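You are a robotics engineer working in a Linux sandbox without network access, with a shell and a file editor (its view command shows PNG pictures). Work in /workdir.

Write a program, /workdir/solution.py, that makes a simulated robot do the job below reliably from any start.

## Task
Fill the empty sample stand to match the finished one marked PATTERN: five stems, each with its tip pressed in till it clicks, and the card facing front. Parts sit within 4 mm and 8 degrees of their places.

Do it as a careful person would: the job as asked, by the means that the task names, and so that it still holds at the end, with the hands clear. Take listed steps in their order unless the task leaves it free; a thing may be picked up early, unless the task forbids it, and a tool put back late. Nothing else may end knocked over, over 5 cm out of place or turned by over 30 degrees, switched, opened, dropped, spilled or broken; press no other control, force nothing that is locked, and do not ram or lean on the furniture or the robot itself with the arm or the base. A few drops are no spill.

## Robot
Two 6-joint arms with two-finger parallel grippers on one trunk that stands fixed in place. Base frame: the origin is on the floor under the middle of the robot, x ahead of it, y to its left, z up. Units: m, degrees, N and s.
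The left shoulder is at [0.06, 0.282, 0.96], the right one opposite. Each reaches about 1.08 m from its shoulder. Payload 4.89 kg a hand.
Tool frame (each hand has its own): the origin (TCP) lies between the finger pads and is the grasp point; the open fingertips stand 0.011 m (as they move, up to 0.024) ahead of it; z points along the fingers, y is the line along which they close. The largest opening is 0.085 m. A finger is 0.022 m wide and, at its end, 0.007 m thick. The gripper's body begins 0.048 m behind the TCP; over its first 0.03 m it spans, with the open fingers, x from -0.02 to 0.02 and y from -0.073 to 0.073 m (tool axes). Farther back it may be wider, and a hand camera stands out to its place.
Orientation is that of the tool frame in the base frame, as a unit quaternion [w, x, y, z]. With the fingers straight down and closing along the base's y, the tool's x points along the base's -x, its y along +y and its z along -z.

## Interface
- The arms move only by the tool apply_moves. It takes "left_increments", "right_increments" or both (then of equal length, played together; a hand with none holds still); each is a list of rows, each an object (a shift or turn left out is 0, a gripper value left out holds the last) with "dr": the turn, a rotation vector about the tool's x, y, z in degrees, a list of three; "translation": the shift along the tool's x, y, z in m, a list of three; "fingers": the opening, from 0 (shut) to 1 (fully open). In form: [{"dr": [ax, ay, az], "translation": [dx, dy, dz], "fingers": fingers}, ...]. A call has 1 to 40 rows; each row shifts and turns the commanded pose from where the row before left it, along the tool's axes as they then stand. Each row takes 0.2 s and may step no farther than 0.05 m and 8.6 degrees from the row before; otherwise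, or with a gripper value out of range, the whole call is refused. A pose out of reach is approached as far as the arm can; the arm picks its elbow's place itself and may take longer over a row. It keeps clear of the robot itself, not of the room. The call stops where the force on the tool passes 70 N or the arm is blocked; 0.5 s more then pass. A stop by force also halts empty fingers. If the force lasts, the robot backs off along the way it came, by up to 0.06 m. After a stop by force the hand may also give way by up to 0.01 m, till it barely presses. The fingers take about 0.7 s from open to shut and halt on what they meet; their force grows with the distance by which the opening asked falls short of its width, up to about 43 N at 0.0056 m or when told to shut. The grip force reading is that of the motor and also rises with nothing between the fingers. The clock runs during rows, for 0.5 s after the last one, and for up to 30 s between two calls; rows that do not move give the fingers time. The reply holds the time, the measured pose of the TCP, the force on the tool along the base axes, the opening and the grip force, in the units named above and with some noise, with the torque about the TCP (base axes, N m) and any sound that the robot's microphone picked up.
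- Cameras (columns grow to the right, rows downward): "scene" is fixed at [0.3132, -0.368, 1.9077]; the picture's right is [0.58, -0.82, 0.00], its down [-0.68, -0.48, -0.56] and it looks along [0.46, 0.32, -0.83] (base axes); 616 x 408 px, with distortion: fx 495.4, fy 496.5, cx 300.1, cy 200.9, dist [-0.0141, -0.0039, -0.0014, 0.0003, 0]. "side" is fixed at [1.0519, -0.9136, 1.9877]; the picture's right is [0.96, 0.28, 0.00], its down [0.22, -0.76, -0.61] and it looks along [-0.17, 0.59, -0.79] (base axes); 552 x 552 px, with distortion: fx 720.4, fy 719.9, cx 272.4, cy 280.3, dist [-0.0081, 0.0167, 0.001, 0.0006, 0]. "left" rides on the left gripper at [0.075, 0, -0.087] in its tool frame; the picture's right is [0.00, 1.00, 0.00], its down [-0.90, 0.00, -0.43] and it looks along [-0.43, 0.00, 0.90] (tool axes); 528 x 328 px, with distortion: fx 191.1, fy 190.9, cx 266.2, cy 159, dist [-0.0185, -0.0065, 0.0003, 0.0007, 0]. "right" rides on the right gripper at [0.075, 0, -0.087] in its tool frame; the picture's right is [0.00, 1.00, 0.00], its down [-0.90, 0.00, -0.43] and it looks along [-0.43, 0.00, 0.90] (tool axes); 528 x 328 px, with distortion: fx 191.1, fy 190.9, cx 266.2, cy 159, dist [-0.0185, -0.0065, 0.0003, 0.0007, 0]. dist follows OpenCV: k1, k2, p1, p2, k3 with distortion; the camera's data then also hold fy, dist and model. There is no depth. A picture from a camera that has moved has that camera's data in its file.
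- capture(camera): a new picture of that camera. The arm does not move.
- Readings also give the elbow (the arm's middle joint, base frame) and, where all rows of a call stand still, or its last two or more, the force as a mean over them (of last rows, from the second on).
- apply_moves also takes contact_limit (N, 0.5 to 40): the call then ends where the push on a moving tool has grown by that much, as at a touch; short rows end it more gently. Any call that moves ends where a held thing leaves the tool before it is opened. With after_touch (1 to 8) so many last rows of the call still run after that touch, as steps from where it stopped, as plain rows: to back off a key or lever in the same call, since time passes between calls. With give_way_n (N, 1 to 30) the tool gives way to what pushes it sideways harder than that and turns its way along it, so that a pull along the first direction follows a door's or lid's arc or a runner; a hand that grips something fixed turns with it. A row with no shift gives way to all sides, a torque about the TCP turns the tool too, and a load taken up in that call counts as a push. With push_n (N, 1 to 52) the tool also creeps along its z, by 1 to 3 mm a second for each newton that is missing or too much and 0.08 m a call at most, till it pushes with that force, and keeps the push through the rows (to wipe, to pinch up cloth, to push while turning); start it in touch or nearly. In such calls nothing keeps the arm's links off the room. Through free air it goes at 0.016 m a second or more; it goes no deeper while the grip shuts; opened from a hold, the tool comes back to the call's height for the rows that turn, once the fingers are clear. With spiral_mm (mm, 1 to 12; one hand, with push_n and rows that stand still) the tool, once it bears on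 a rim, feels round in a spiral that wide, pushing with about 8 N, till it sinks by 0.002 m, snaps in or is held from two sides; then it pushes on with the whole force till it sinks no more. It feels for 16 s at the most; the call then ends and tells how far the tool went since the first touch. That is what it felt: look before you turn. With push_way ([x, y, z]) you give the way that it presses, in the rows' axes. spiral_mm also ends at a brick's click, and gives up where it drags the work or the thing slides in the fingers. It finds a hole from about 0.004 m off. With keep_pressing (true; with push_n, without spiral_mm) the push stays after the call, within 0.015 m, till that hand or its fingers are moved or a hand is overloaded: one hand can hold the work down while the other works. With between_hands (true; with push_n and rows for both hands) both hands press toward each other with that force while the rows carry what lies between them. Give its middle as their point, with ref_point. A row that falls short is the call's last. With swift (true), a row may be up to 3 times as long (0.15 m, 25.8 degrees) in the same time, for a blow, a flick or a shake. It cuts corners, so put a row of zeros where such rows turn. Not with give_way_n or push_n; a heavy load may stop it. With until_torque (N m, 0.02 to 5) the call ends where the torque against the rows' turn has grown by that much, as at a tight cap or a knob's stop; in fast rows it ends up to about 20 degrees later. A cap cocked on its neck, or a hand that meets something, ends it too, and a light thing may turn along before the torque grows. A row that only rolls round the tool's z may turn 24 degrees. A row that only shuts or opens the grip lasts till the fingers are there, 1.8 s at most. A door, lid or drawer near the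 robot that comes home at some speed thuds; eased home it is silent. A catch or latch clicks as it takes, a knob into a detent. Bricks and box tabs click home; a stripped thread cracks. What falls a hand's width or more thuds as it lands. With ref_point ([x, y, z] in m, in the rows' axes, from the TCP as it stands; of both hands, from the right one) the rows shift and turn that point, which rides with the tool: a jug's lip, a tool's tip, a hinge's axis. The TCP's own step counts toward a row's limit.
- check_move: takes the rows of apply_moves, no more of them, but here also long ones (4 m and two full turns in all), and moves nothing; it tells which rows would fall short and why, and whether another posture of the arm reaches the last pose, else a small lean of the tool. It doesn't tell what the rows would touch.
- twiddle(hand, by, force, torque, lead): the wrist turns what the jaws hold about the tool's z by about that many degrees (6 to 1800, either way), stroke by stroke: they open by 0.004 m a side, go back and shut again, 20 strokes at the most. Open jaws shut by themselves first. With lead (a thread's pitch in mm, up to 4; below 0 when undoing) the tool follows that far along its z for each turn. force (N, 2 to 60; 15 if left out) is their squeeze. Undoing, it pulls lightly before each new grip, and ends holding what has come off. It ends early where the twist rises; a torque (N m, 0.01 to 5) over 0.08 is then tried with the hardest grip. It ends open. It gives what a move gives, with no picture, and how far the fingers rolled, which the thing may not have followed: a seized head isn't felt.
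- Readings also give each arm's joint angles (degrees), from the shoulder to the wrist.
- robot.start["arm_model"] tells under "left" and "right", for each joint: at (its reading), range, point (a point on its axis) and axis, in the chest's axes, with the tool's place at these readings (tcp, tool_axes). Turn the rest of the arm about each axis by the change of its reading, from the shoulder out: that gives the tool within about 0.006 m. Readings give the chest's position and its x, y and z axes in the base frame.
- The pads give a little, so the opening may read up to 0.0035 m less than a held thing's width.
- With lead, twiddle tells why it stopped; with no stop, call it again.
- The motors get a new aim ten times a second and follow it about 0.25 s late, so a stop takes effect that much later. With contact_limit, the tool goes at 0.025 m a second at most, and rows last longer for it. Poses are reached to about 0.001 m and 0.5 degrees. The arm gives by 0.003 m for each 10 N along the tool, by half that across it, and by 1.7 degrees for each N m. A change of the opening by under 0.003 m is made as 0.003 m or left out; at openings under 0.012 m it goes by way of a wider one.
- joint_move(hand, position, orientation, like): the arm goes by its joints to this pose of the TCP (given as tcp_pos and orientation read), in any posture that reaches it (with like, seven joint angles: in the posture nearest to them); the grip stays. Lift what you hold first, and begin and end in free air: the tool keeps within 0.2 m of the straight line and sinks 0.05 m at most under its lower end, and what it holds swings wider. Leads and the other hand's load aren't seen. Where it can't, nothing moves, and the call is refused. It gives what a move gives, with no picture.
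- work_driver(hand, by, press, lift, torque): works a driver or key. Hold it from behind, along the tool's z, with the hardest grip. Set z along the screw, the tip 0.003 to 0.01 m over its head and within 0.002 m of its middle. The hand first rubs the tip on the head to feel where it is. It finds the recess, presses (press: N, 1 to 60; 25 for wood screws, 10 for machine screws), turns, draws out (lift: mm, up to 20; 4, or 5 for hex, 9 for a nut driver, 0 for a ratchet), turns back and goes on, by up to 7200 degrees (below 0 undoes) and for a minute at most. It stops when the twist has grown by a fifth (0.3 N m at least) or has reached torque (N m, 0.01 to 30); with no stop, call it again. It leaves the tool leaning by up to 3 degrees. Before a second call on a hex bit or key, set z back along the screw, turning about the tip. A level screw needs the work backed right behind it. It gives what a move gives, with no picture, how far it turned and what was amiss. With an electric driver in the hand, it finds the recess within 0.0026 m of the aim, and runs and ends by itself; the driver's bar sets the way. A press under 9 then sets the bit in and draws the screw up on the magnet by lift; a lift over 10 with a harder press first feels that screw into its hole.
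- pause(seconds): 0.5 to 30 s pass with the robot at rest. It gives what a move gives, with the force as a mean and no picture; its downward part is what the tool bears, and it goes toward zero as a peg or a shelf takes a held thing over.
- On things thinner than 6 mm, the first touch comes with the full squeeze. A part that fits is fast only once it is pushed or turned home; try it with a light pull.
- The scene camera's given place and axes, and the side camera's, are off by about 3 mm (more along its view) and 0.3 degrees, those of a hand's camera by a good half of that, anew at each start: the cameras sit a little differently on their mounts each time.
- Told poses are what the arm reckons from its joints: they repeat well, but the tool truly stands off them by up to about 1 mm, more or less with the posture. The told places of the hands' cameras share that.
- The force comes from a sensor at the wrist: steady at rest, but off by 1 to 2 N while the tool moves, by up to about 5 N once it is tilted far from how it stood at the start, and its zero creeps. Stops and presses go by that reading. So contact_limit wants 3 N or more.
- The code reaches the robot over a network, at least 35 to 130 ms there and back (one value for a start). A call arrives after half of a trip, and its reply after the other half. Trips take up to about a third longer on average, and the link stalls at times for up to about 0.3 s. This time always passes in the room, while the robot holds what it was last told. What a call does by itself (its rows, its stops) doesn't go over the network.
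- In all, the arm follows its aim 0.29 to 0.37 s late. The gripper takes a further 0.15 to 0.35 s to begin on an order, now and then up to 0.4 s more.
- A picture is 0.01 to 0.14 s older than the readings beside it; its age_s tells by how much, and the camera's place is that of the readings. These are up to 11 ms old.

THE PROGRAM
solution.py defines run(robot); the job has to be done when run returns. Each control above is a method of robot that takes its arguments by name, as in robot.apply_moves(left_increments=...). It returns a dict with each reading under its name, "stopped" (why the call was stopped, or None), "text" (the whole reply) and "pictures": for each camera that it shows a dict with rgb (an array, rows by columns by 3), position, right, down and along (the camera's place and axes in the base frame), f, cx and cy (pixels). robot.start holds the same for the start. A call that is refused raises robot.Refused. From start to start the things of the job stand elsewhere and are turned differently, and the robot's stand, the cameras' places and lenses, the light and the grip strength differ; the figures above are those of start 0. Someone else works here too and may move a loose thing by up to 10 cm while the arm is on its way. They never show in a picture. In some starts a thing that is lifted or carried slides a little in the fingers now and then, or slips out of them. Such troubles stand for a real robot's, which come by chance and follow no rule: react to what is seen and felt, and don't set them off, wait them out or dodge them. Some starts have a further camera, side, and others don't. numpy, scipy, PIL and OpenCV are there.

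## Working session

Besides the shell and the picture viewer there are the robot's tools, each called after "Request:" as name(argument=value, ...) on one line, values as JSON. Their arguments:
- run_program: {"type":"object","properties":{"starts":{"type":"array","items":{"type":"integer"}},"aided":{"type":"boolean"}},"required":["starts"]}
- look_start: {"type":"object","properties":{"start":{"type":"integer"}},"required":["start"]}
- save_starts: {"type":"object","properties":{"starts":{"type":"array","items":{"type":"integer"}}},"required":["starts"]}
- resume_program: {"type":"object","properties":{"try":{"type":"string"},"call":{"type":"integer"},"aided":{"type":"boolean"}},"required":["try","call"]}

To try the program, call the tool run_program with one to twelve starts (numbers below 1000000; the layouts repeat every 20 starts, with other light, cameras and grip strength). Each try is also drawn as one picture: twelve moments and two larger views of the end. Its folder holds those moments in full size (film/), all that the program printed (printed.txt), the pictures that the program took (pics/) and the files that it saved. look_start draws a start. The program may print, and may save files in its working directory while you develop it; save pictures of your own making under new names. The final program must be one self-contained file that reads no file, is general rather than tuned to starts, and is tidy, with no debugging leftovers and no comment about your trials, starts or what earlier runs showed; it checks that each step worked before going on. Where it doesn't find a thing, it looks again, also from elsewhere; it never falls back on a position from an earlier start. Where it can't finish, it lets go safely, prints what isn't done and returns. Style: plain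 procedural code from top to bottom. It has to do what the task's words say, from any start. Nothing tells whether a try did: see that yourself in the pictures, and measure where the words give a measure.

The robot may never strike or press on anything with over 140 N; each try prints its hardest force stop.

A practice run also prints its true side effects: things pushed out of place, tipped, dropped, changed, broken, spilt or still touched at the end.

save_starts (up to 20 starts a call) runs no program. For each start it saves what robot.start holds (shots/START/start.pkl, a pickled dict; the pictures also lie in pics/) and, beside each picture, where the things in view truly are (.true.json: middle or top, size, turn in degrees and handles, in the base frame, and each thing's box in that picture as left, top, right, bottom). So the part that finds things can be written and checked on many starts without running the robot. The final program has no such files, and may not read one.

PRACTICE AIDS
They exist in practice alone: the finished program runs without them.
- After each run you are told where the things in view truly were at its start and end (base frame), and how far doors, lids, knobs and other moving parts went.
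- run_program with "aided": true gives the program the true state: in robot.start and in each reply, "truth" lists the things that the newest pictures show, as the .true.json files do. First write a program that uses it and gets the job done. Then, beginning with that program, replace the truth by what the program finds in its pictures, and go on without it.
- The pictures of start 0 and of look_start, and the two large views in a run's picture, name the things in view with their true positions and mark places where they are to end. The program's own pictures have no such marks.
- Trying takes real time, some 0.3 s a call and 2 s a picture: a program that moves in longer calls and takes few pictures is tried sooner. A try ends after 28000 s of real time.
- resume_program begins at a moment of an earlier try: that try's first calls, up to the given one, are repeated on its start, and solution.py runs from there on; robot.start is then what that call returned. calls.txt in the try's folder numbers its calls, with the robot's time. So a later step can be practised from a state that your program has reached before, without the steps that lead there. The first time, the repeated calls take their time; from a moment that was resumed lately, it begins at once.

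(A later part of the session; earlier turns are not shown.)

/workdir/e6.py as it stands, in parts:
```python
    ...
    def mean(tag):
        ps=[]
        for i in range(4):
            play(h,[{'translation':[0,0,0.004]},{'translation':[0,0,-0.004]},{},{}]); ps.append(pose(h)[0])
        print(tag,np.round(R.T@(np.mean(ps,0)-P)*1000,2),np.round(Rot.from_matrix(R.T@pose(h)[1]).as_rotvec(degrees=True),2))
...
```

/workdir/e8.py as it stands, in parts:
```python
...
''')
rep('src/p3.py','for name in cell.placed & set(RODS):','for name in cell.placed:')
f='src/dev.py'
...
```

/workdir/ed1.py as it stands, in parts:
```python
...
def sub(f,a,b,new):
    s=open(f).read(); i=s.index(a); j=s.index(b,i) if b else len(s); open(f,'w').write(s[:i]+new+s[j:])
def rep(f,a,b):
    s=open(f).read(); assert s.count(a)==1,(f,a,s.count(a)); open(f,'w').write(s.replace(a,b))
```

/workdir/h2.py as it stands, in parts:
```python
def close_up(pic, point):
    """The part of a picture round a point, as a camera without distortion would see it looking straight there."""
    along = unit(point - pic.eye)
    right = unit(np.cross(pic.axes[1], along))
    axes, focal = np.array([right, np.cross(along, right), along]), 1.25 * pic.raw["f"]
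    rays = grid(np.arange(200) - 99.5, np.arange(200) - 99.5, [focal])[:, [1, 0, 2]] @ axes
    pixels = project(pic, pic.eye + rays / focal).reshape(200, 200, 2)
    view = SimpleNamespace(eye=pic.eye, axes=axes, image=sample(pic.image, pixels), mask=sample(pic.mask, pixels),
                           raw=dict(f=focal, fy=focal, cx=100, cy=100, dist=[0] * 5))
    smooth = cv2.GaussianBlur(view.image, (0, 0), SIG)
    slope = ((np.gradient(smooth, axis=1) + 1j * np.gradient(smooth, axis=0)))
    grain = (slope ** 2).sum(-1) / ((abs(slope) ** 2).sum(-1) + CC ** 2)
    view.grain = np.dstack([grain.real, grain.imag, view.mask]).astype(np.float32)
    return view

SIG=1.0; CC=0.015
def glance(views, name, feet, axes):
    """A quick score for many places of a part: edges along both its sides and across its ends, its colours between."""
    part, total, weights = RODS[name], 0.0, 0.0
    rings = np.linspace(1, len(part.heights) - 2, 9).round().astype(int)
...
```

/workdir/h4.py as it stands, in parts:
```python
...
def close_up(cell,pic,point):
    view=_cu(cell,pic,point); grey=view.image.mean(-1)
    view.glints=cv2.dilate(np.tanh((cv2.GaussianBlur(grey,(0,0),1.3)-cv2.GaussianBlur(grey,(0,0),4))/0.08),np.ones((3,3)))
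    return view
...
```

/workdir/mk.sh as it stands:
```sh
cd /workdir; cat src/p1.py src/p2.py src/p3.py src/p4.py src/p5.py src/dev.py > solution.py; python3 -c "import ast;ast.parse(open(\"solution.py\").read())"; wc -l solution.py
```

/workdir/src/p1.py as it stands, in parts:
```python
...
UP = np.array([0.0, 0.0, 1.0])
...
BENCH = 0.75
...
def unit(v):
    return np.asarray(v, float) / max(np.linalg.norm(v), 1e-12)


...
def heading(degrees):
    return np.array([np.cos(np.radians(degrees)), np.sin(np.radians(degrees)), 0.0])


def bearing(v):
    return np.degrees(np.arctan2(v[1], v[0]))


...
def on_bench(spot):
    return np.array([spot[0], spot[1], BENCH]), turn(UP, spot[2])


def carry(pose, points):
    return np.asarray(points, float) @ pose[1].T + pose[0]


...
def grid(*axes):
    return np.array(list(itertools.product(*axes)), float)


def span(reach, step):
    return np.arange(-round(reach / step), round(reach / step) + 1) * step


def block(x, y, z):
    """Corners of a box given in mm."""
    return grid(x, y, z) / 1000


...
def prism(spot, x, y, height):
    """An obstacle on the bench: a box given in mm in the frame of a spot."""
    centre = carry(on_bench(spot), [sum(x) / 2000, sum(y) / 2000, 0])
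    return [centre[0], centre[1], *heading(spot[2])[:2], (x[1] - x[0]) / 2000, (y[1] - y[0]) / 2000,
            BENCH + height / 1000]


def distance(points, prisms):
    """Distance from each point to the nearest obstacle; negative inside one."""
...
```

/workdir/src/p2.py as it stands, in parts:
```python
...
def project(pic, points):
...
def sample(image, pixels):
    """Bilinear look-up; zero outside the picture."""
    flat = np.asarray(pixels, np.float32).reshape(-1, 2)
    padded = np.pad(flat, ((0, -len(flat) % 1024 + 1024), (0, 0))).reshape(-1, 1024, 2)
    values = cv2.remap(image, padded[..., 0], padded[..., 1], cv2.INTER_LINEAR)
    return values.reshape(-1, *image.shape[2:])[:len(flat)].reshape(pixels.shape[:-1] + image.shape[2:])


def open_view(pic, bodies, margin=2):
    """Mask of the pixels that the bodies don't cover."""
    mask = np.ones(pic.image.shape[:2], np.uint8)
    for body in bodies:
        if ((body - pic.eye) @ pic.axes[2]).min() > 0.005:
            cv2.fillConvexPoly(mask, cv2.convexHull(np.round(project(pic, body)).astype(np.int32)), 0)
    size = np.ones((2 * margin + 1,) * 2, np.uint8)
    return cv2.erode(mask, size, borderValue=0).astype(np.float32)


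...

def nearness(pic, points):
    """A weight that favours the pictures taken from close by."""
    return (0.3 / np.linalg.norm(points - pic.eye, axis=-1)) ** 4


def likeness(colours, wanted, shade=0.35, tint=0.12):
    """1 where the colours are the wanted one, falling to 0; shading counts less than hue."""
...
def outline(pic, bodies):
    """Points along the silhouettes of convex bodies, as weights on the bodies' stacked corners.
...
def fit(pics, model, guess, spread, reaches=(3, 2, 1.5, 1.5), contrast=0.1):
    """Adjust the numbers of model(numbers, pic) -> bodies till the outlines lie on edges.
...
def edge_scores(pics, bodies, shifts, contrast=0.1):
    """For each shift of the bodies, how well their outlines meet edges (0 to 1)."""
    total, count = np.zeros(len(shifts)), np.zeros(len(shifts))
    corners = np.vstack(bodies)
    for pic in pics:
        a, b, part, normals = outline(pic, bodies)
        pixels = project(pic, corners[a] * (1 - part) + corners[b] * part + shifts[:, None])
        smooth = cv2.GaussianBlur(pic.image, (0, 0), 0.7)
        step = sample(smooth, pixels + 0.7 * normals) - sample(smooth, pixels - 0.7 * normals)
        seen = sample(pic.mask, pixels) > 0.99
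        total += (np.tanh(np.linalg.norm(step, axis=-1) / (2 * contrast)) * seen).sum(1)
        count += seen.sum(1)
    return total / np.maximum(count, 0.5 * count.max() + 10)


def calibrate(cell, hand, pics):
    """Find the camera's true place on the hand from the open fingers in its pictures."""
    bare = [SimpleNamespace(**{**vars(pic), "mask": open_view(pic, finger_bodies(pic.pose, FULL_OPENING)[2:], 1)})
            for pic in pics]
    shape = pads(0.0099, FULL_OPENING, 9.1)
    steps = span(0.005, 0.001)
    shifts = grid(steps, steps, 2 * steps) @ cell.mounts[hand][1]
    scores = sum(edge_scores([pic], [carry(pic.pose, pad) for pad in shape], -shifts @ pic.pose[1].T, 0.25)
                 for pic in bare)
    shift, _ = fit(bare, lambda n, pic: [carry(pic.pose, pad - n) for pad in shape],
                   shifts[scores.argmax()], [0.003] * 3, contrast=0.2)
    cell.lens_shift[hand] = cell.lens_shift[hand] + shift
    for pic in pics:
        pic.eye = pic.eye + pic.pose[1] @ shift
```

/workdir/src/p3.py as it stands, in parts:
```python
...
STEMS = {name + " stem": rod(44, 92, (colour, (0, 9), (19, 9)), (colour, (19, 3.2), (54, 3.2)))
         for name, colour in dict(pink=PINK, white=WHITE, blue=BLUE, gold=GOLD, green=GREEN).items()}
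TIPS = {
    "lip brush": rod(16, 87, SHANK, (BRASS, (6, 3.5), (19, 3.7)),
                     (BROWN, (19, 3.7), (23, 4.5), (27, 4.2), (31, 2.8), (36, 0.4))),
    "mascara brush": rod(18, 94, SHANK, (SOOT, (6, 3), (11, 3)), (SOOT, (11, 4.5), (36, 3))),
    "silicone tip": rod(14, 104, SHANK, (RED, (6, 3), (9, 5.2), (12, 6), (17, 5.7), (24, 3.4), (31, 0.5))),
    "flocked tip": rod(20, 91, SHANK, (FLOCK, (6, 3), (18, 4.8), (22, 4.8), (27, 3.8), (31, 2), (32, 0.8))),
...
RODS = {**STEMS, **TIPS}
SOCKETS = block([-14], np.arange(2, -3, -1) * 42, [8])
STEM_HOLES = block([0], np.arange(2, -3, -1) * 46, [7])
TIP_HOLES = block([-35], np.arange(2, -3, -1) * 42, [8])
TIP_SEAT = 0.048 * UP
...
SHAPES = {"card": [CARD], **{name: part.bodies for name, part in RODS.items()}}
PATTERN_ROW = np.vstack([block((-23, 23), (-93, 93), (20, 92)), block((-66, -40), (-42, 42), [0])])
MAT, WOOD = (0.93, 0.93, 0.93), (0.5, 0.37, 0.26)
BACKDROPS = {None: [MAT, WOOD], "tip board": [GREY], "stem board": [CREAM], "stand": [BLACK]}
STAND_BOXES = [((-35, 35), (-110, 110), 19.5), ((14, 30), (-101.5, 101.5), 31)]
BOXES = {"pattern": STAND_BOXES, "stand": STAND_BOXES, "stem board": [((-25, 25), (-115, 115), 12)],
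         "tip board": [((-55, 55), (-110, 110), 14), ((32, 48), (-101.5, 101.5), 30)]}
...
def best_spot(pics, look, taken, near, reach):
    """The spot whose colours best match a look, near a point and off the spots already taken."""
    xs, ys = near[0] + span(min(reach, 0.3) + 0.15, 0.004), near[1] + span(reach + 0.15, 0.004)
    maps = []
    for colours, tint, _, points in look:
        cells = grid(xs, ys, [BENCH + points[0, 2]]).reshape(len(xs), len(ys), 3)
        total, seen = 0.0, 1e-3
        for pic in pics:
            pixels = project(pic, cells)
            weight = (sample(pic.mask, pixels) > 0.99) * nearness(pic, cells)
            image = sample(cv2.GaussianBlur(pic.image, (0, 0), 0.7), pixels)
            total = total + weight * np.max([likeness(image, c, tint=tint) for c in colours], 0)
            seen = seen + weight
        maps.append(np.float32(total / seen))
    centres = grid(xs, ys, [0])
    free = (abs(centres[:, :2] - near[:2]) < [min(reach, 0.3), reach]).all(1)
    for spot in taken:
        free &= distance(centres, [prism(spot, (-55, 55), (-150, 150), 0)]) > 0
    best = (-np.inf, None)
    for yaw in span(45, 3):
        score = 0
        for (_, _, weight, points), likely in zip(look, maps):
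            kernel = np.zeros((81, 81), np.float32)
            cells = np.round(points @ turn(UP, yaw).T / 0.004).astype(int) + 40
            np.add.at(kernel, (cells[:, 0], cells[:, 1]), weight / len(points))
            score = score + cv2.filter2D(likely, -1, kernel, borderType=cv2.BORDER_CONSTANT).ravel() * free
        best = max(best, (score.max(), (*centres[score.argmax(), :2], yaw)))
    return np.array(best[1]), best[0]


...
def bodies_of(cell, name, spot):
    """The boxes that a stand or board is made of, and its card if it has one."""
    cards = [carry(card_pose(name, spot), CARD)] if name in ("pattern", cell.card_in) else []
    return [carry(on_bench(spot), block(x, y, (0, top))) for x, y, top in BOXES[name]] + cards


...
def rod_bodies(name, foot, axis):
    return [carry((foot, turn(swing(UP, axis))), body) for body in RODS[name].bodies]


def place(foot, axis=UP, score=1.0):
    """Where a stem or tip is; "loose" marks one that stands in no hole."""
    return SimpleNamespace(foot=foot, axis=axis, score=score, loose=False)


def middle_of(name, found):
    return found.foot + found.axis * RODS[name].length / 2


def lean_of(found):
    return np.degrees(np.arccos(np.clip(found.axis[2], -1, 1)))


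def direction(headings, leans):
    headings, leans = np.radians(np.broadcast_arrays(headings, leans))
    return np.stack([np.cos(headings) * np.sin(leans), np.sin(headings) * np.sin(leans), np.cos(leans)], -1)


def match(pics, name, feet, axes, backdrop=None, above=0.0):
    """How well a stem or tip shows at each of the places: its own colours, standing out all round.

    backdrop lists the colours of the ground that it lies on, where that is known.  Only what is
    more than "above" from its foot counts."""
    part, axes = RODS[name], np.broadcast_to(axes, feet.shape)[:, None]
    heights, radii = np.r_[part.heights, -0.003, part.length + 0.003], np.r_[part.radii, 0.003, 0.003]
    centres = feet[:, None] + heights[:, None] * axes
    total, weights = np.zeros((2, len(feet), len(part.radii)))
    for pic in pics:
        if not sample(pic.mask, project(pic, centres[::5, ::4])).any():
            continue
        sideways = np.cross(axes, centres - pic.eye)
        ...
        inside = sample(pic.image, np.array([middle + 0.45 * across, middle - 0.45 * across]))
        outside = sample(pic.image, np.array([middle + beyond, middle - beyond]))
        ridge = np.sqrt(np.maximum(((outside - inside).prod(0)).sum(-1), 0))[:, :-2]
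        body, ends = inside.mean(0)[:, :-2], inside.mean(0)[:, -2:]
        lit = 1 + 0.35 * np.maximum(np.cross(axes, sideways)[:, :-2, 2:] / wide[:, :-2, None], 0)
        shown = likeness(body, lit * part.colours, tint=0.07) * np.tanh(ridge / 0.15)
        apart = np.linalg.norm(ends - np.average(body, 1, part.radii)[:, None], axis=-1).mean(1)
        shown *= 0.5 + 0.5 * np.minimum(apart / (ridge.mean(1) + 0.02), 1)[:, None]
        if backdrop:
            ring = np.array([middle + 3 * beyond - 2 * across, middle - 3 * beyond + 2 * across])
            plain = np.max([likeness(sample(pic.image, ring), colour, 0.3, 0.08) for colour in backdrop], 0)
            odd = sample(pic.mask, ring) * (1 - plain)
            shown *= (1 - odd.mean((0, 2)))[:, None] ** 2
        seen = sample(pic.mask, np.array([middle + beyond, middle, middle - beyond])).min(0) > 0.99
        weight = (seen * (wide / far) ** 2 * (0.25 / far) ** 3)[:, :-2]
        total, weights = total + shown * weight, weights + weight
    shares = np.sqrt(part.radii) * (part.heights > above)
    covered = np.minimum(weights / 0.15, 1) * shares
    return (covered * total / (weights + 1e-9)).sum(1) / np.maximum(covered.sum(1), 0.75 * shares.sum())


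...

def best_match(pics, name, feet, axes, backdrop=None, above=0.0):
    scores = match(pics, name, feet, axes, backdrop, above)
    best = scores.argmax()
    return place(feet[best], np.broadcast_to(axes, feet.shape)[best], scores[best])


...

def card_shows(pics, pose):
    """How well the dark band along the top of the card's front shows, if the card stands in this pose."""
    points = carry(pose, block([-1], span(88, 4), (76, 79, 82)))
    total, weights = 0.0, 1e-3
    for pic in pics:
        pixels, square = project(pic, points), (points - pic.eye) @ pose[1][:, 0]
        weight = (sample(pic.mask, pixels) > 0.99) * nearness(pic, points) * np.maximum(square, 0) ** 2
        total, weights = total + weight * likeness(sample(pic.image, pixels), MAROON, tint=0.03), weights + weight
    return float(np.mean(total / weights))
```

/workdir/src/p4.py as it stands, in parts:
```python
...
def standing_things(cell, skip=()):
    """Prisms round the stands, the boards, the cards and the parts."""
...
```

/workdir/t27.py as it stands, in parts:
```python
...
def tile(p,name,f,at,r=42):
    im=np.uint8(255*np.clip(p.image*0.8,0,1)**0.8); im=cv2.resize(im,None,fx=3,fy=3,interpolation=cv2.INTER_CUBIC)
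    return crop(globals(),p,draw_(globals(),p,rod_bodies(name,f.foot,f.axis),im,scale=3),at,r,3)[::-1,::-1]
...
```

View /workdir/v/a.png

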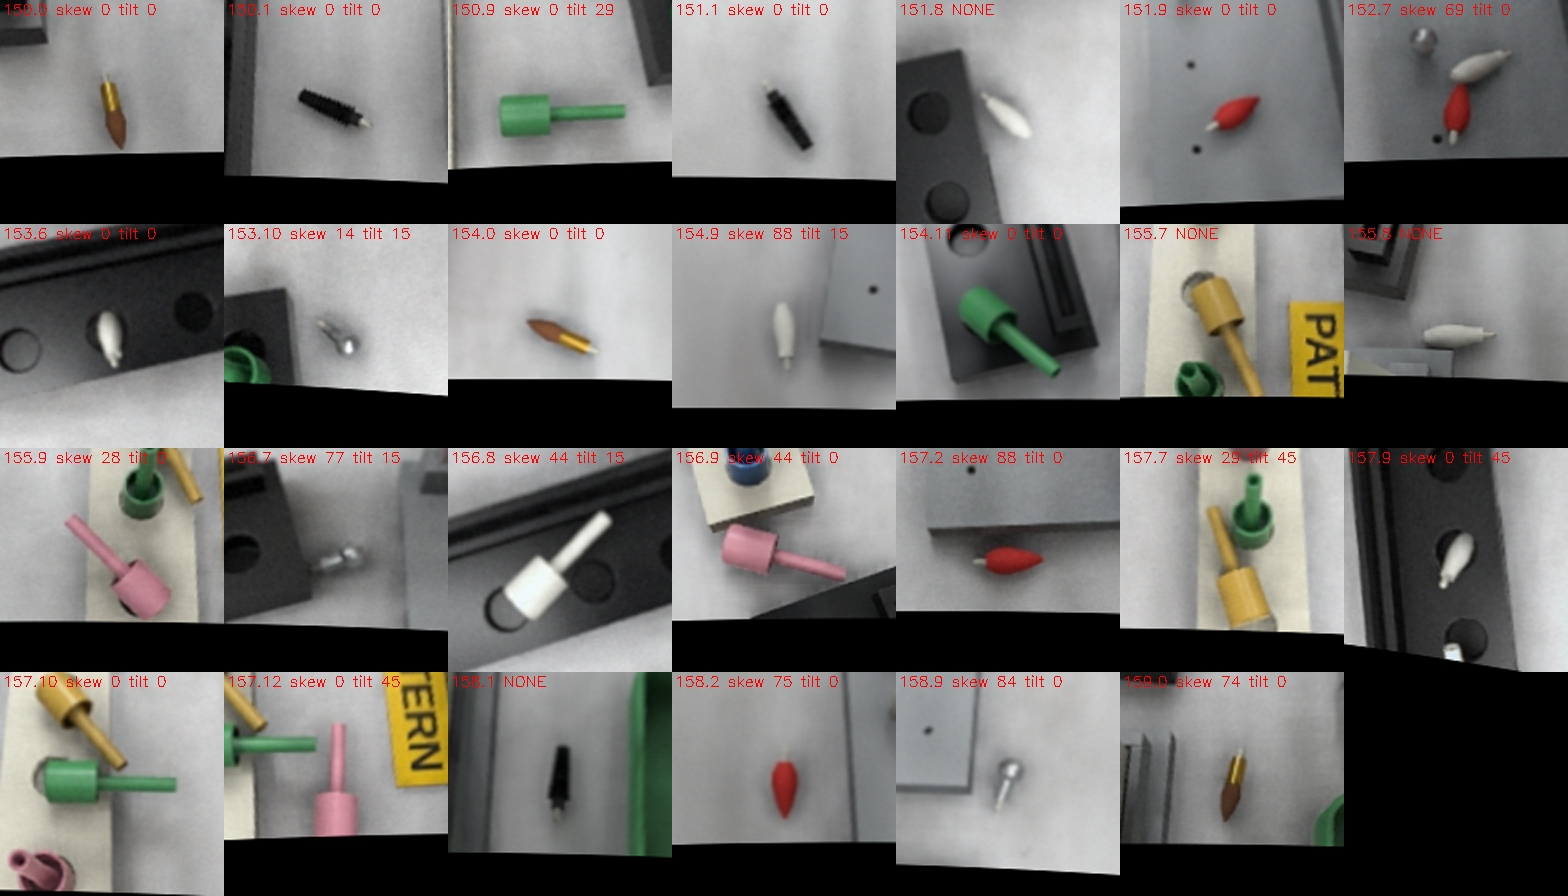

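```bash
cd /workdir; cat rp.py; cat ed1.py; cat ev.py; ls runs | sed 's/_start.*//' | uniq -c | tr '\n' ' '; ls runs/028*
```

```text
"""replay a logged run offline"""
from dv import *
import os,sys
np.set_printoptions(precision=3,suppress=True,linewidth=200)
def folder(s):
    return s if isinstance(s,str) and '_' in s and os.path.isdir(s) else os.path.dirname(sorted(glob.glob(f'runs/*_start{s}/notes.txt'))[-1])
def loadlog(s):
    d=folder(s); L=pickle.load(open(d+'/log.pkl','rb'))
    fs=[f for f in sorted(glob.glob(d+'/pics/*.png'),key=lambda f:int(os.path.basename(f).split('_')[0])) if not os.path.basename(f).startswith('000_')]
    i=0
    for n,k,r in L:
        if not isinstance(r,dict): continue
        for c,p in r['pictures'].items():
            if n=='start': f=d+f'/pics/000_{c}.png'
            else: f=fs[i]; i+=1; assert c in f,(f,c)
            p['rgb']=cv2.imread(f)[...,::-1].copy(); p['file']=f
    return L
class Stop(BaseException): pass
class Fake:
    replay=1
    class Refused(Exception): pass
    def __init__(s,L,upto=1e9): s.L=L; s.i=0; s.start=L[0][2]; s.upto=upto
    def __getattr__(s,n):
        def f(**k):
            s.i+=1
            if s.i>=min(len(s.L),s.upto) or s.L[s.i][0]!=n or set(s.L[s.i][1])!=set(k): print('replay stops at',s.i); raise Stop
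            if isinstance(s.L[s.i][2],str): raise s.Refused(s.L[s.i][2])
            return s.L[s.i][2]
        return f
def replay(s,upto=1e9,code=None,patch=None):
    G={}; exec(compile(code or open(folder(s)+'/solution.py').read(),'sol','exec'),G); G['LIMIT']=1e9; S=G['SKETCH']
    def dr(tag,pics,model,at):
        for p in pics:
            im=draw(G,p,model(p),scale=4); big=cv2.resize(p.mask,None,fx=4,fy=4,interpolation=cv2.INTER_NEAREST)
            im[...,2]=np.where(big>0.5,im[...,2],np.maximum(im[...,2],70))
            S.append((len(G['REC'].log)-1,tag,crop(G,p,im,at+0.008*G['UP'],40,4)))
    G['draw']=dr
    if patch: patch(G)
    try: G['run'](Fake(loadlog(s),upto))
    except Stop: pass
    return G
def show(G,sel=lambda i,t:True,cols=4,n=16):
    S=[x for x in G['SKETCH'] if sel(x[0],x[1])][:n]
    sheet([x[2][::-1,::-1] for x in S],cols,'v/a.png',1,['%d %s'%x[:2] for x in S])
import re
def sub(f,a,b,new):
    s=open(f).read(); i=s.index(a); j=s.index(b,i) if b else len(s); open(f,'w').write(s[:i]+new+s[j:])
def rep(f,a,b):
    s=open(f).read(); assert s.count(a)==1,(f,a,s.count(a)); open(f,'w').write(s.replace(a,b))
# events of a run: jumps of things that the hands did not hold, setbacks
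from rp import *
NAMES={v:k for k,v in TN.items()}
for d in sorted(glob.glob(f'runs/{sys.argv[1]}_start*')):
    if len(sys.argv)>2 and d.split('start')[1] not in sys.argv[2:]: continue
    L=pickle.load(open(d+'/log.pkl','rb')); N=open(d+'/notes.txt').read().split('\n'); T={}; out=[]; tcp={}
    for i,(n,k,r) in enumerate(L):
        if not isinstance(r,dict): continue
        prev=dict(tcp)
        for h in('left','right'):
            if h+'_tcp_pos' in r: tcp[h]=(np.array(r[h+'_tcp_pos']),r[h+'_opening'])
        for a,t in things(r).items():
            if not(a in NAMES or a in('mascara brush','silicone tip','steel ball tip','lip brush','tip board','stem board')): continue
            c=np.array(t['centre']); held=any(np.linalg.norm(c-p)<0.065 and 0.001<o<0.013 for p,o in tcp.values())
            if a in T and not held and np.linalg.norm(c-T[a][0])>0.006 and not(T[a][1] and t['tilt']<8 and c[2]>0.775):
                out.append((i,'%s %s %s->%s tilt %d'%('fell' if T[a][1] else 'JUMP',NAMES.get(a,a),T[a][0],c,t['tilt'])))
            T[a]=(c,held)
    out+=[(int(l.split()[0]),l.split(None,1)[1][:80]) for l in N if 'SETBACK' in l or 'END' in l]
    print(d[-3:]); [print('  ',*o) for o in sorted(out)]
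      1 002       1 003       1 004       1 005       1 006       1 007       1 008       1 009       1 010       1 011       1 012       1 013      10 014      10 015       1 016       1 017       1 018       4 019       8 020       1 021       1 022       1 023       1 024       1 025      10 026       1 027       8 028      10 029 runs/028_start140:
calls.txt
film
film.png
log.pkl
notes.txt
pics
printed.txt
solution.py

runs/028_start141:
calls.txt
film
film.png
log.pkl
notes.txt
pics
printed.txt
solution.py

runs/028_start142:
calls.txt
film
film.png
log.pkl
notes.txt
pics
printed.txt
solution.py

runs/028_start144:
calls.txt
film
film.png
log.pkl
notes.txt
pics
printed.txt
solution.py

runs/028_start145:
calls.txt
film
film.png
log.pkl
notes.txt
pics
printed.txt
solution.py

runs/028_start146:
calls.txt
film
film.png
log.pkl
notes.txt
pics
printed.txt
solution.py

runs/028_start147:
calls.txt
film
film.png
log.pkl
notes.txt
pics
printed.txt
solution.py

runs/028_start148:
calls.txt
film
film.png
log.pkl
notes.txt
pics
printed.txt
solution.py
```

```bash
cd /workdir; cat > e10.py <<'EOF'
from ed1 import *
p2,p3='src/p2.py','src/p3.py'
rep(p2,'''def nearness(pic, points):''','''def close_up(pic, point):
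    """The part of a picture round a point, as an ideal camera that looks straight there would see it.

    Its "grain" holds the doubled direction of the edge at each pixel, and the mask."""
    along = unit(point - pic.eye)
    right = unit(np.cross(pic.axes[1], along))
    axes, focal = np.array([right, np.cross(along, right), along]), 1.25 * pic.raw["f"]
    columns, rows = np.meshgrid(np.arange(200) - 99.5, np.arange(200) - 99.5)
    pixels = project(pic, pic.eye + np.dstack([columns / focal, rows / focal, np.ones_like(rows)]) @ axes)
    image, mask = sample(pic.image, pixels), sample(pic.mask, pixels)
    down, across = np.gradient(blur(image, 1), axis=(0, 1))
    grain = ((across + 1j * down) ** 2).sum(-1) / ((across ** 2 + down ** 2).sum(-1) + 0.015 ** 2)
    glints = np.tanh((blur(image, 1.3) - blur(image, 4)).mean(-1) / 0.08)
    return SimpleNamespace(eye=pic.eye, axes=axes, raw=dict(f=focal, fy=focal, cx=100, cy=100, dist=[0] * 5),
                           image=image, mask=mask, glints=cv2.dilate(glints, np.ones((3, 3))),
                           grain=np.float32(np.dstack([grain.real, grain.imag, mask])))


def nearness(pic, points):''')
rep(p2,'''def open_view(pic,''','''def blur(image, sigma):
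    return cv2.GaussianBlur(image, (0, 0), sigma)


def open_view(pic,''')
rep(p2,'smooth = cv2.GaussianBlur(pic.image, (0, 0), 0.7)','smooth = blur(pic.image, 0.7)')
rep(p3,'sample(cv2.GaussianBlur(pic.image, (0, 0), 0.7), pixels)','sample(blur(pic.image, 0.7), pixels)')
rep(p2,'''def calibrate(''','''def agreement(views, bodies, shifts):
    """For each shift of the bodies, how well their outlines follow the grain of the close-ups (-1 to 1)."""
    total, count = np.zeros(len(shifts)), np.zeros(len(shifts))
    corners = np.vstack(bodies)
    for view in views:
        a, b, part, normals = outline(view, bodies)
        pixels = project(view, corners[a] * (1 - part) + corners[b] * part + shifts[:, None])
        (cos, sin, seen), (x, y) = np.moveaxis(sample(view.grain, pixels), -1, 0), normals.T
        total += (seen * (cos * (x * x - y * y) + sin * 2 * x * y)).sum(1)
        count += seen.sum(1)
    return total / np.maximum(count, 0.5 * count.max() + 10)


def calibrate(''')
sub(p3,'PATTERN_ROW =','STAND_BOXES','''LABEL = block((-66, -40), (-42, 42), [0])
MAT = (0.93, 0.93, 0.93)
''')
sub(p3,'def place(foot','def middle_of','''def place(foot, axis=UP, score=1.0, nest=None):
    """Where a stem or tip is; nest is the number of the hole in which it stands, if any."""
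    return SimpleNamespace(foot=foot, axis=axis, score=score, nest=nest)


''')
rep(p3,'def match(pics, name, feet, axes, backdrop=None, above=0.0):','def match(pics, name, feet, axes, above=0.0):')
rep(p3,'''    backdrop lists the colours of the ground that it lies on, where that is known.  Only what is
    more than "above" from its foot counts."""''','''    Only what is more than "above" from its foot counts."""''')
sub(p3,'        if backdrop:','        seen = sample(pic.mask, np.array([middle + beyond','')
sub(p3,'def best_match(','def card_shows(','''def standing_score(pics, name, foot, above=0.0):
    steps = span(0.003, 0.0015)
    return match(pics, name, foot + grid(steps, steps, [0]), UP, above).max()


def assign(pics, names, feet):
    """Give each of the parts its own one of the places where they may stand: {name: (index, score)}."""
    table = np.array([[standing_score(pics, name, foot) for foot in feet] for name in names])
    return {list(names)[i]: (j, table[i, j]) for i, j in zip(*linear_sum_assignment(-table))}


def holes(cell, name, points):
    return carry(on_bench(cell.spots[name]), points)


def nests(cell, name):
    """Where such a part can stand: in the five holes of its board, then at the five places of the stand."""
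    board = holes(cell, "stem board", STEM_HOLES) if name in STEMS else holes(cell, "tip board", TIP_HOLES)
    return np.vstack([board, holes(cell, "stand", SOCKETS) + TIP_SEAT * (name in TIPS)])


def in_nest(cell, pics, name, nest):
    foot = nests(cell, name)[nest]
    return place(foot, UP, standing_score(pics, name, foot, 0.022 * (name in STEMS and nest > 4)), nest)


def ground(cell, points):
    """Height of the bench, board or stand under each point."""
    levels = np.full(len(points), BENCH)
    for name, spot in cell.spots.items():
        inside = distance(points * [1, 1, 0], [prism(spot, *BOXES[name][0])]) < 0
        levels[inside] = BENCH + BOXES[name][0][2] / 1000
    return levels


def level_under(cell, point):
    return ground(cell, point[None])[0]


def ground_grid(cell, xs, ys):
    points = grid(xs, ys, [0])
    return points + np.outer(ground(cell, points), UP)


def lying(name, points, headings):
    """Feet and axes of a part that lies flat with its middle over these points of the ground."""
    part, axes = RODS[name], direction(headings, RODS[name].lie)
    return points + part.rest * UP - axes * [1, 1, 0] * part.length / 2, axes


def probe(image, spots):
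    """Look up pixels that are given as complex numbers."""
    return sample(image, np.ascontiguousarray(spots, np.complex64).view(np.float32).reshape(*spots.shape, 2))


def edge_across(view, spots, normals):
    """How clearly an edge with these normals shows at the spots, and whether the spots are in sight."""
    grain, doubled = probe(view.grain, spots), normals * normals
    return grain[..., 0] * doubled.real + grain[..., 1] * doubled.imag, grain[..., 2]


def glance(views, name, feet, axes):
    """A quick score for many places of a part: edges along its sides and at its ends, its colours between.

    The steel ball shows best by its glint."""
    part, total, weights, shiny = RODS[name], 0.0, 0.0, name == "steel ball tip"
    rings = np.linspace(1, len(part.heights) - 2, 9).round().astype(int)
    colours, which = np.unique(part.colours[rings], axis=0, return_inverse=True)
    heights = np.float32(np.r_[part.heights[rings], 0, part.length, part.grip])
    radii, end_radii = np.float32(part.radii[rings]), np.float32([-part.radii[0], part.radii[-1]])
    for view in views:
        foot, axis = np.float32([feet - view.eye, np.broadcast_to(axes, feet.shape)] @ view.axes.T)
        x, y, depth = (foot[:, k, None] + heights * axis[:, k, None] for k in range(3))
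        scale = view.raw["f"] / depth
        centres = (x + 1j * y) * scale + (99.5 + 99.5j)
        way = centres[:, 8:9] - centres[:, :1] + 1e-6
        way /= abs(way)
        (left, seen_left), (right, seen_right) = (
            edge_across(view, centres[:, :9] + side * way * radii * scale[:, :9], 1j * way) for side in (1j, -1j))
        ends = np.prod(edge_across(view, centres[:, 9:11] + way * abs(axis[:, 2:]) * scale[:, 9:11] * end_radii, way), 0)
        alike = np.float32(np.dstack([likeness(view.image, 1.2 * colour, 0.45, 0.08) for colour in colours]))
        colour = probe(alike, centres[:, :9]).reshape(len(feet), 9, -1)[:, np.arange(9), which.ravel()]
        seen, sides = seen_left * seen_right, (left + right + 2 * np.minimum(left, right)) / 4
        score = (seen * (sides + 0.3) * colour).mean(1) + 0.15 * ends.sum(1) * colour.mean(1)
        total += 0.8 * score + 0.5 * probe(view.glints, centres[:, 11]) * seen[:, 6] if shiny else score
        weights += seen.mean(1)
    return total / np.maximum(weights, 0.7 * len(views))


def best_few(views, name, feet, axes, count, careful=False):
    scores = glance(views, name, feet, axes) + (match(views, name, feet, axes) if careful else 0)
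    order = np.argsort(-scores)[:count]
    return feet[order], np.broadcast_to(axes, feet.shape)[order]


def both_ways(views, name, feet, axes):
    """The best of these places, and the best of those that point the other way."""
    feet, axes = best_few(views, name, *best_few(views, name, feet, axes, 300), 300, True)
    ahead = axes @ axes[0] > 0
    back = (feet + RODS[name].length * axes, -axes) if ahead.all() else (feet[~ahead], axes[~ahead])
    return [(some[:20], ways[:20]) for some, ways in ((feet[ahead], axes[ahead]), back)]


def lying_places(cell, views, name, point):
    """Many likely places for a part that lies flat near a point, the best in the first view first."""
    steps, headings = span(0.012 + 0.4 * RODS[name].length, 0.002), np.arange(0, 360, 6)
    points = ground_grid(cell, point[0] + steps, point[1] + steps)
    feet, axes = lying(name, np.repeat(points, len(headings), 0), np.tile(headings, len(points)))
    return best_few(views[:1], name, feet, axes, 3000)


def leaning_places(views, name, feet, axes):
    """Two places for a leaning part that looks in the first view as it would in the given places.

    A sweep along the line of sight is followed by a random search that closes in."""
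    half, random, places = RODS[name].length / 2, np.random.default_rng(0), []
    nearer, leans = grid(np.arange(-0.012, 0.03, 0.003), span(55, 11) + 90).T
    middles = (feet + half * axes)[:, None] + nearer[:, None] * unit(views[0].eye - feet[0])
    axes = direction(bearing(axes.T)[:, None], leans)
    for feet, axes in both_ways(views, name, (middles - half * axes).reshape(-1, 3), axes.reshape(-1, 3)):
        for spread in (1, 0.7, 0.5, 0.35):
            parents = np.arange(400) % len(feet)
            noise = spread * random.normal(size=(2, 400, 3)) * (np.arange(400) >= len(feet))[:, None]
            middles, axes = (feet + half * axes)[parents] + 0.002 * noise[0], axes[parents] + 0.12 * noise[1]
            axes /= np.linalg.norm(axes, axis=1, keepdims=True)
            feet, axes = best_few(views, name, middles - half * axes, axes, 20)
        places.append(place(feet[0], axes[0]))
    return places


def hunt(cell, views, name, point):
    """Rough places for a part near a point: those where it is at rest on the ground, and those where it leans."""
    feet, axes = lying_places(cell, views, name, point)
    resting = [place(some[0], ways[0]) for some, ways in both_ways(views, name, feet, axes)]
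    steps = span(0.025, 0.001)
    resting.append(place(best_few(views, name, ground_grid(cell, point[0] + steps, point[1] + steps), UP, 1)[0][0]))
    resting += [place(foot) for foot in nests(cell, name) if np.hypot(*(foot - point)[:2]) < 0.02]
    return resting, leaning_places(views, name, feet[:300:2], axes[:300:2])


def settle(views, name, found, free=False):
    """Fit a part closely to the edges of the close-ups; unless it is free, its height and lean are kept."""
    def placed(numbers):
        axis = direction(*numbers[3:])
        return numbers[:3] - axis * RODS[name].length / 2, axis

    middle, facing = middle_of(name, found), bearing(found.axis)
    along, across, turns = (0.007, 0.001, span(4, 4)) if len(views) > 1 else (0.009, 0.006, span(12, 4))
    if lean_of(found) == 0:
        along, across, turns = 0.003, 0.003, [0]
    shifts = grid(span(along, 0.001), span(across, 0.001), [0])
    shifts = shifts @ [found.axis if free else heading(facing), heading(facing + 90), UP]
    trials = [np.r_[middle, facing + angle, lean_of(found)] for angle in turns]
    scores = [agreement(views, rod_bodies(name, foot, axis), shifts) + match(views, name, foot + shifts, axis) / 2
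              for foot, axis in map(placed, trials)]
    i, j = np.unravel_index(np.argmax(scores), np.shape(scores))
    numbers, _ = fit(views, lambda n, _: rod_bodies(name, *placed(n)), trials[i] + np.r_[shifts[j], 0, 0],
                     (0.001, 0.001, 0.002 if free else 1e-6, 3, 5 if free else 0.01), (2, 1.5, 1.5), 0.05)
    foot, axis = placed(numbers)
    looks = glance(views, name, foot[None], axis) + match(views, name, foot[None], axis)
    return place(foot, axis, (agreement(views, rod_bodies(name, foot, axis), np.zeros((1, 3))) + looks / 2)[0])


def at_rest(cell, name, found):
    """The place, set exactly upright, into a hole or flat on the ground if it is nearly so."""
    middle = middle_of(name, found)
    if lean_of(found) < 8:
        foot = middle - UP * RODS[name].length / 2
        gaps = np.linalg.norm((nests(cell, name) - foot) * [1, 1, 0.4], axis=1)
        if gaps.min() < 0.006:
            return place(nests(cell, name)[gaps.argmin()], UP, found.score, gaps.argmin())
        return place(foot, UP, found.score)
    flat = place(*lying(name, np.r_[middle[:2], level_under(cell, middle)], bearing(found.axis)), found.score)
    nearly = abs(lean_of(found) - RODS[name].lie) < 12 and abs(middle_of(name, flat) - middle)[2] < 0.003
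    return flat if nearly else found


def identify(cell, views, name, point):
    """The best fit of a part near a point.  It can lean only where there is something to lean on."""
    resting, leaning = hunt(cell, views, name, point)
    fits = [settle(views, name, found) for found in resting]
    for found in (settle(views, name, found, True) for found in leaning):
        spine = np.linspace(found.foot, found.foot + RODS[name].length * found.axis, 8)
        found.score -= 0.12 if distance(spine, standing_things(cell)).min() < 0.012 else 0.35
        fits.append(found)
    return at_rest(cell, name, max(fits, key=lambda found: found.score))


def screened(pics, bodies, margin=2):
    """The pictures with whatever these bodies cover left out."""
    return [SimpleNamespace(**{**vars(pic), "mask": pic.mask * open_view(pic, bodies, margin)}) for pic in pics]


def known_parts(cell):
    """Bodies that cover the parts already found, and those of the pattern."""
    feet = holes(cell, "pattern", SOCKETS)
    shown = [(name, feet[index] + TIP_SEAT * (name in TIPS), UP) for name, index in cell.sockets.items()]
    shown += [(name, found.foot, found.axis) for name, found in cell.parts.items()]
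    return [body for part in shown for body in rod_bodies(*part)]


def bare_bench(cell, pic, area):
    """Mask of the pixels that show an area of the bench itself."""
    covers = [body for name, spot in cell.spots.items() for body in bodies_of(cell, name, spot)]
    covers += known_parts(cell) + [holes(cell, "pattern", LABEL)]
    tiles = [grid(area[:2], (y, y + 0.051), [BENCH]) for y in np.arange(*area[2:], 0.05)]
    return pic.mask * open_view(pic, covers) * cv2.erode(1 - open_view(pic, tiles, 0), np.ones((3, 3)))


def measure_area(cell, pics):
    """Find the strip of bare bench between the front edge and the fixtures at the back."""
    front, back, right, left = cell.area
    wider = front - 0.06, back + 0.06, right, left
    xs, ys = np.arange(*wider[:2], 0.002), np.arange(right + 0.15, left - 0.1, 0.004)
    cells = grid(xs, ys, [BENCH]).reshape(len(xs), len(ys), 3)
    total, weights = 0.0, 1e-3
    for pic in pics:
        pixels = project(pic, cells)
        weight = (sample(bare_bench(cell, pic, wider), pixels) > 0.99) * nearness(pic, cells)
        total = total + weight * likeness(sample(pic.image, pixels), MAT, 0.2, 0.05)
        weights = weights + weight
    bare = xs[total.sum(1) / weights.sum(1) > 0.65]
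    cell.area = (bare[0] - 0.035, bare[-1], right, left) if len(bare) > 100 else (front - 0.035, back, right, left)


def scenery(cell, pic):
    """The picture as a record of what belongs to the room: all but the bare bench of the work area."""
    return SimpleNamespace(**{**vars(pic), "mask": 1 - bare_bench(cell, pic, cell.area)})


def specks(cell, pics, records, count):
    """The points of the ground where something small stands out most that is not in the records.

    Each record is an earlier picture from the place of the one that it goes with."""
    front, back, right, left = cell.area
    xs, ys = np.arange(front, back + 0.08, 0.0015), np.arange(right - 0.08, left + 0.08, 0.0015)
    points = ground_grid(cell, xs, ys).reshape(len(xs), len(ys), 3)
    cells, near, total, weights = points + 0.005 * UP, np.ones((3, 3)), 0.0, 0.3
    for pic, record in zip(pics, records):
        pixels, old_pixels = project(pic, cells), project(record, cells)
        plain = cv2.medianBlur(np.uint8(np.clip(pic.image * 160, 0, 255)), 21) / np.float32(160)
        now, then = sample(blur(pic.image, 0.8), pixels), sample(blur(record.image, 0.8), old_pixels)
        then *= np.median((pic.image + 0.05) / (record.image + 0.05), axis=(0, 1))
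        change = np.linalg.norm(now - np.clip(now, cv2.erode(then, near), cv2.dilate(then, near)), axis=-1)
        odd = np.minimum(np.linalg.norm(now - sample(plain, pixels), axis=-1),
                         change + (sample(record.mask, old_pixels) < 0.5))
        weight = (sample(pic.mask, pixels) > 0.99) * nearness(pic, cells)
        total, weights = total + weight * np.sqrt(odd), weights + weight
    strength = blur(np.float32(total / weights), 2.5)
    peaks = np.flatnonzero(strength == cv2.dilate(strength, np.ones((17, 17))))
    peaks = peaks[np.argsort(-strength.ravel()[peaks])[:count]]
    return list(zip(strength.ravel()[peaks], points.reshape(-1, 3)[peaks]))


def suspects(cell, pics, records, names):
    """Points where these parts may be, each with a score, the likeliest first."""
    pics, scored = screened(pics, known_parts(cell)), []
    for strength, point in specks(cell, pics, records, 14):
        near = sorted(pics, key=lambda pic: -nearness(pic, point) * sample(pic.mask, project(pic, point)))
        views = [close_up(pic, point) for pic in near[:3]]
        places = {name: best_few(views, name, *lying_places(cell, views, name, point), 100) for name in names}
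        looks = max((glance(views, name, *places[name]) + match(views, name, *places[name])).max() for name in names)
        scored.append((strength + looks / 2, point))
    for name, nest in itertools.product(names, range(10)):
        found = in_nest(cell, pics, name, nest)
        scored.append((2 * found.score, found.foot + 0.011 * UP))
    return sorted(scored, key=lambda entry: -entry[0])


''')
EOF
python3 e10.py; grep -n "loose\|standing_near\|ground_views\|find_standing\|at_goal\|take_stock\|placed" src/p4.py src/p5.py
```

```text
src/p5.py:47:    on_board = [name for name in STEMS if name not in cell.placed]
src/p5.py:78:            and not (name in cell.pressed and stem_for(cell, name) not in cell.placed)]
src/p5.py:88:    guesses = {name: loose_near(views, name, point) for name in lost(cell)}
src/p5.py:108:        take_stock(cell)
src/p5.py:123:        for score, name, point in loose_candidates(cell, pics, lost(cell), area):
src/p5.py:132:def at_goal(cell, name):
src/p5.py:137:def take_stock(cell):
src/p5.py:138:    cell.placed = {name for name in cell.parts if at_goal(cell, name) and (name in STEMS or name in cell.pressed)}
src/p5.py:139:    for name in cell.placed:
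src/p5.py:140:        cell.parts[name].loose = False
src/p5.py:153:    cell.parts = {name: found for name, found in cell.parts.items() if found.loose}
src/p5.py:154:    standing = find_standing(cell, pics)
src/p5.py:157:    take_stock(cell)
src/p5.py:160:        if name in lost(cell) and (name in STEMS or stem_for(cell, name) in cell.placed):
src/p5.py:161:            if name in cell.pressed or standing_near(pics, name, foot).score > 0.12:
src/p5.py:334:                      for stem in STEMS if stem not in cell.placed and abs(cell.sockets[stem] - cell.sockets[name]) < 2]
src/p5.py:494:        cell.placed.add(name)
src/p5.py:522:    return [name for name in names if name not in cell.placed] + ["card"] * (cell.card_in != "stand")
src/p5.py:528:    return name in cell.parts and (name in STEMS or stem_for(cell, name) in cell.placed)
src/p5.py:540:    if plan and name in TIPS and at_goal(cell, name):
src/p5.py:557:                           placed=set(), pressed=set(), card_in="tip board")
```

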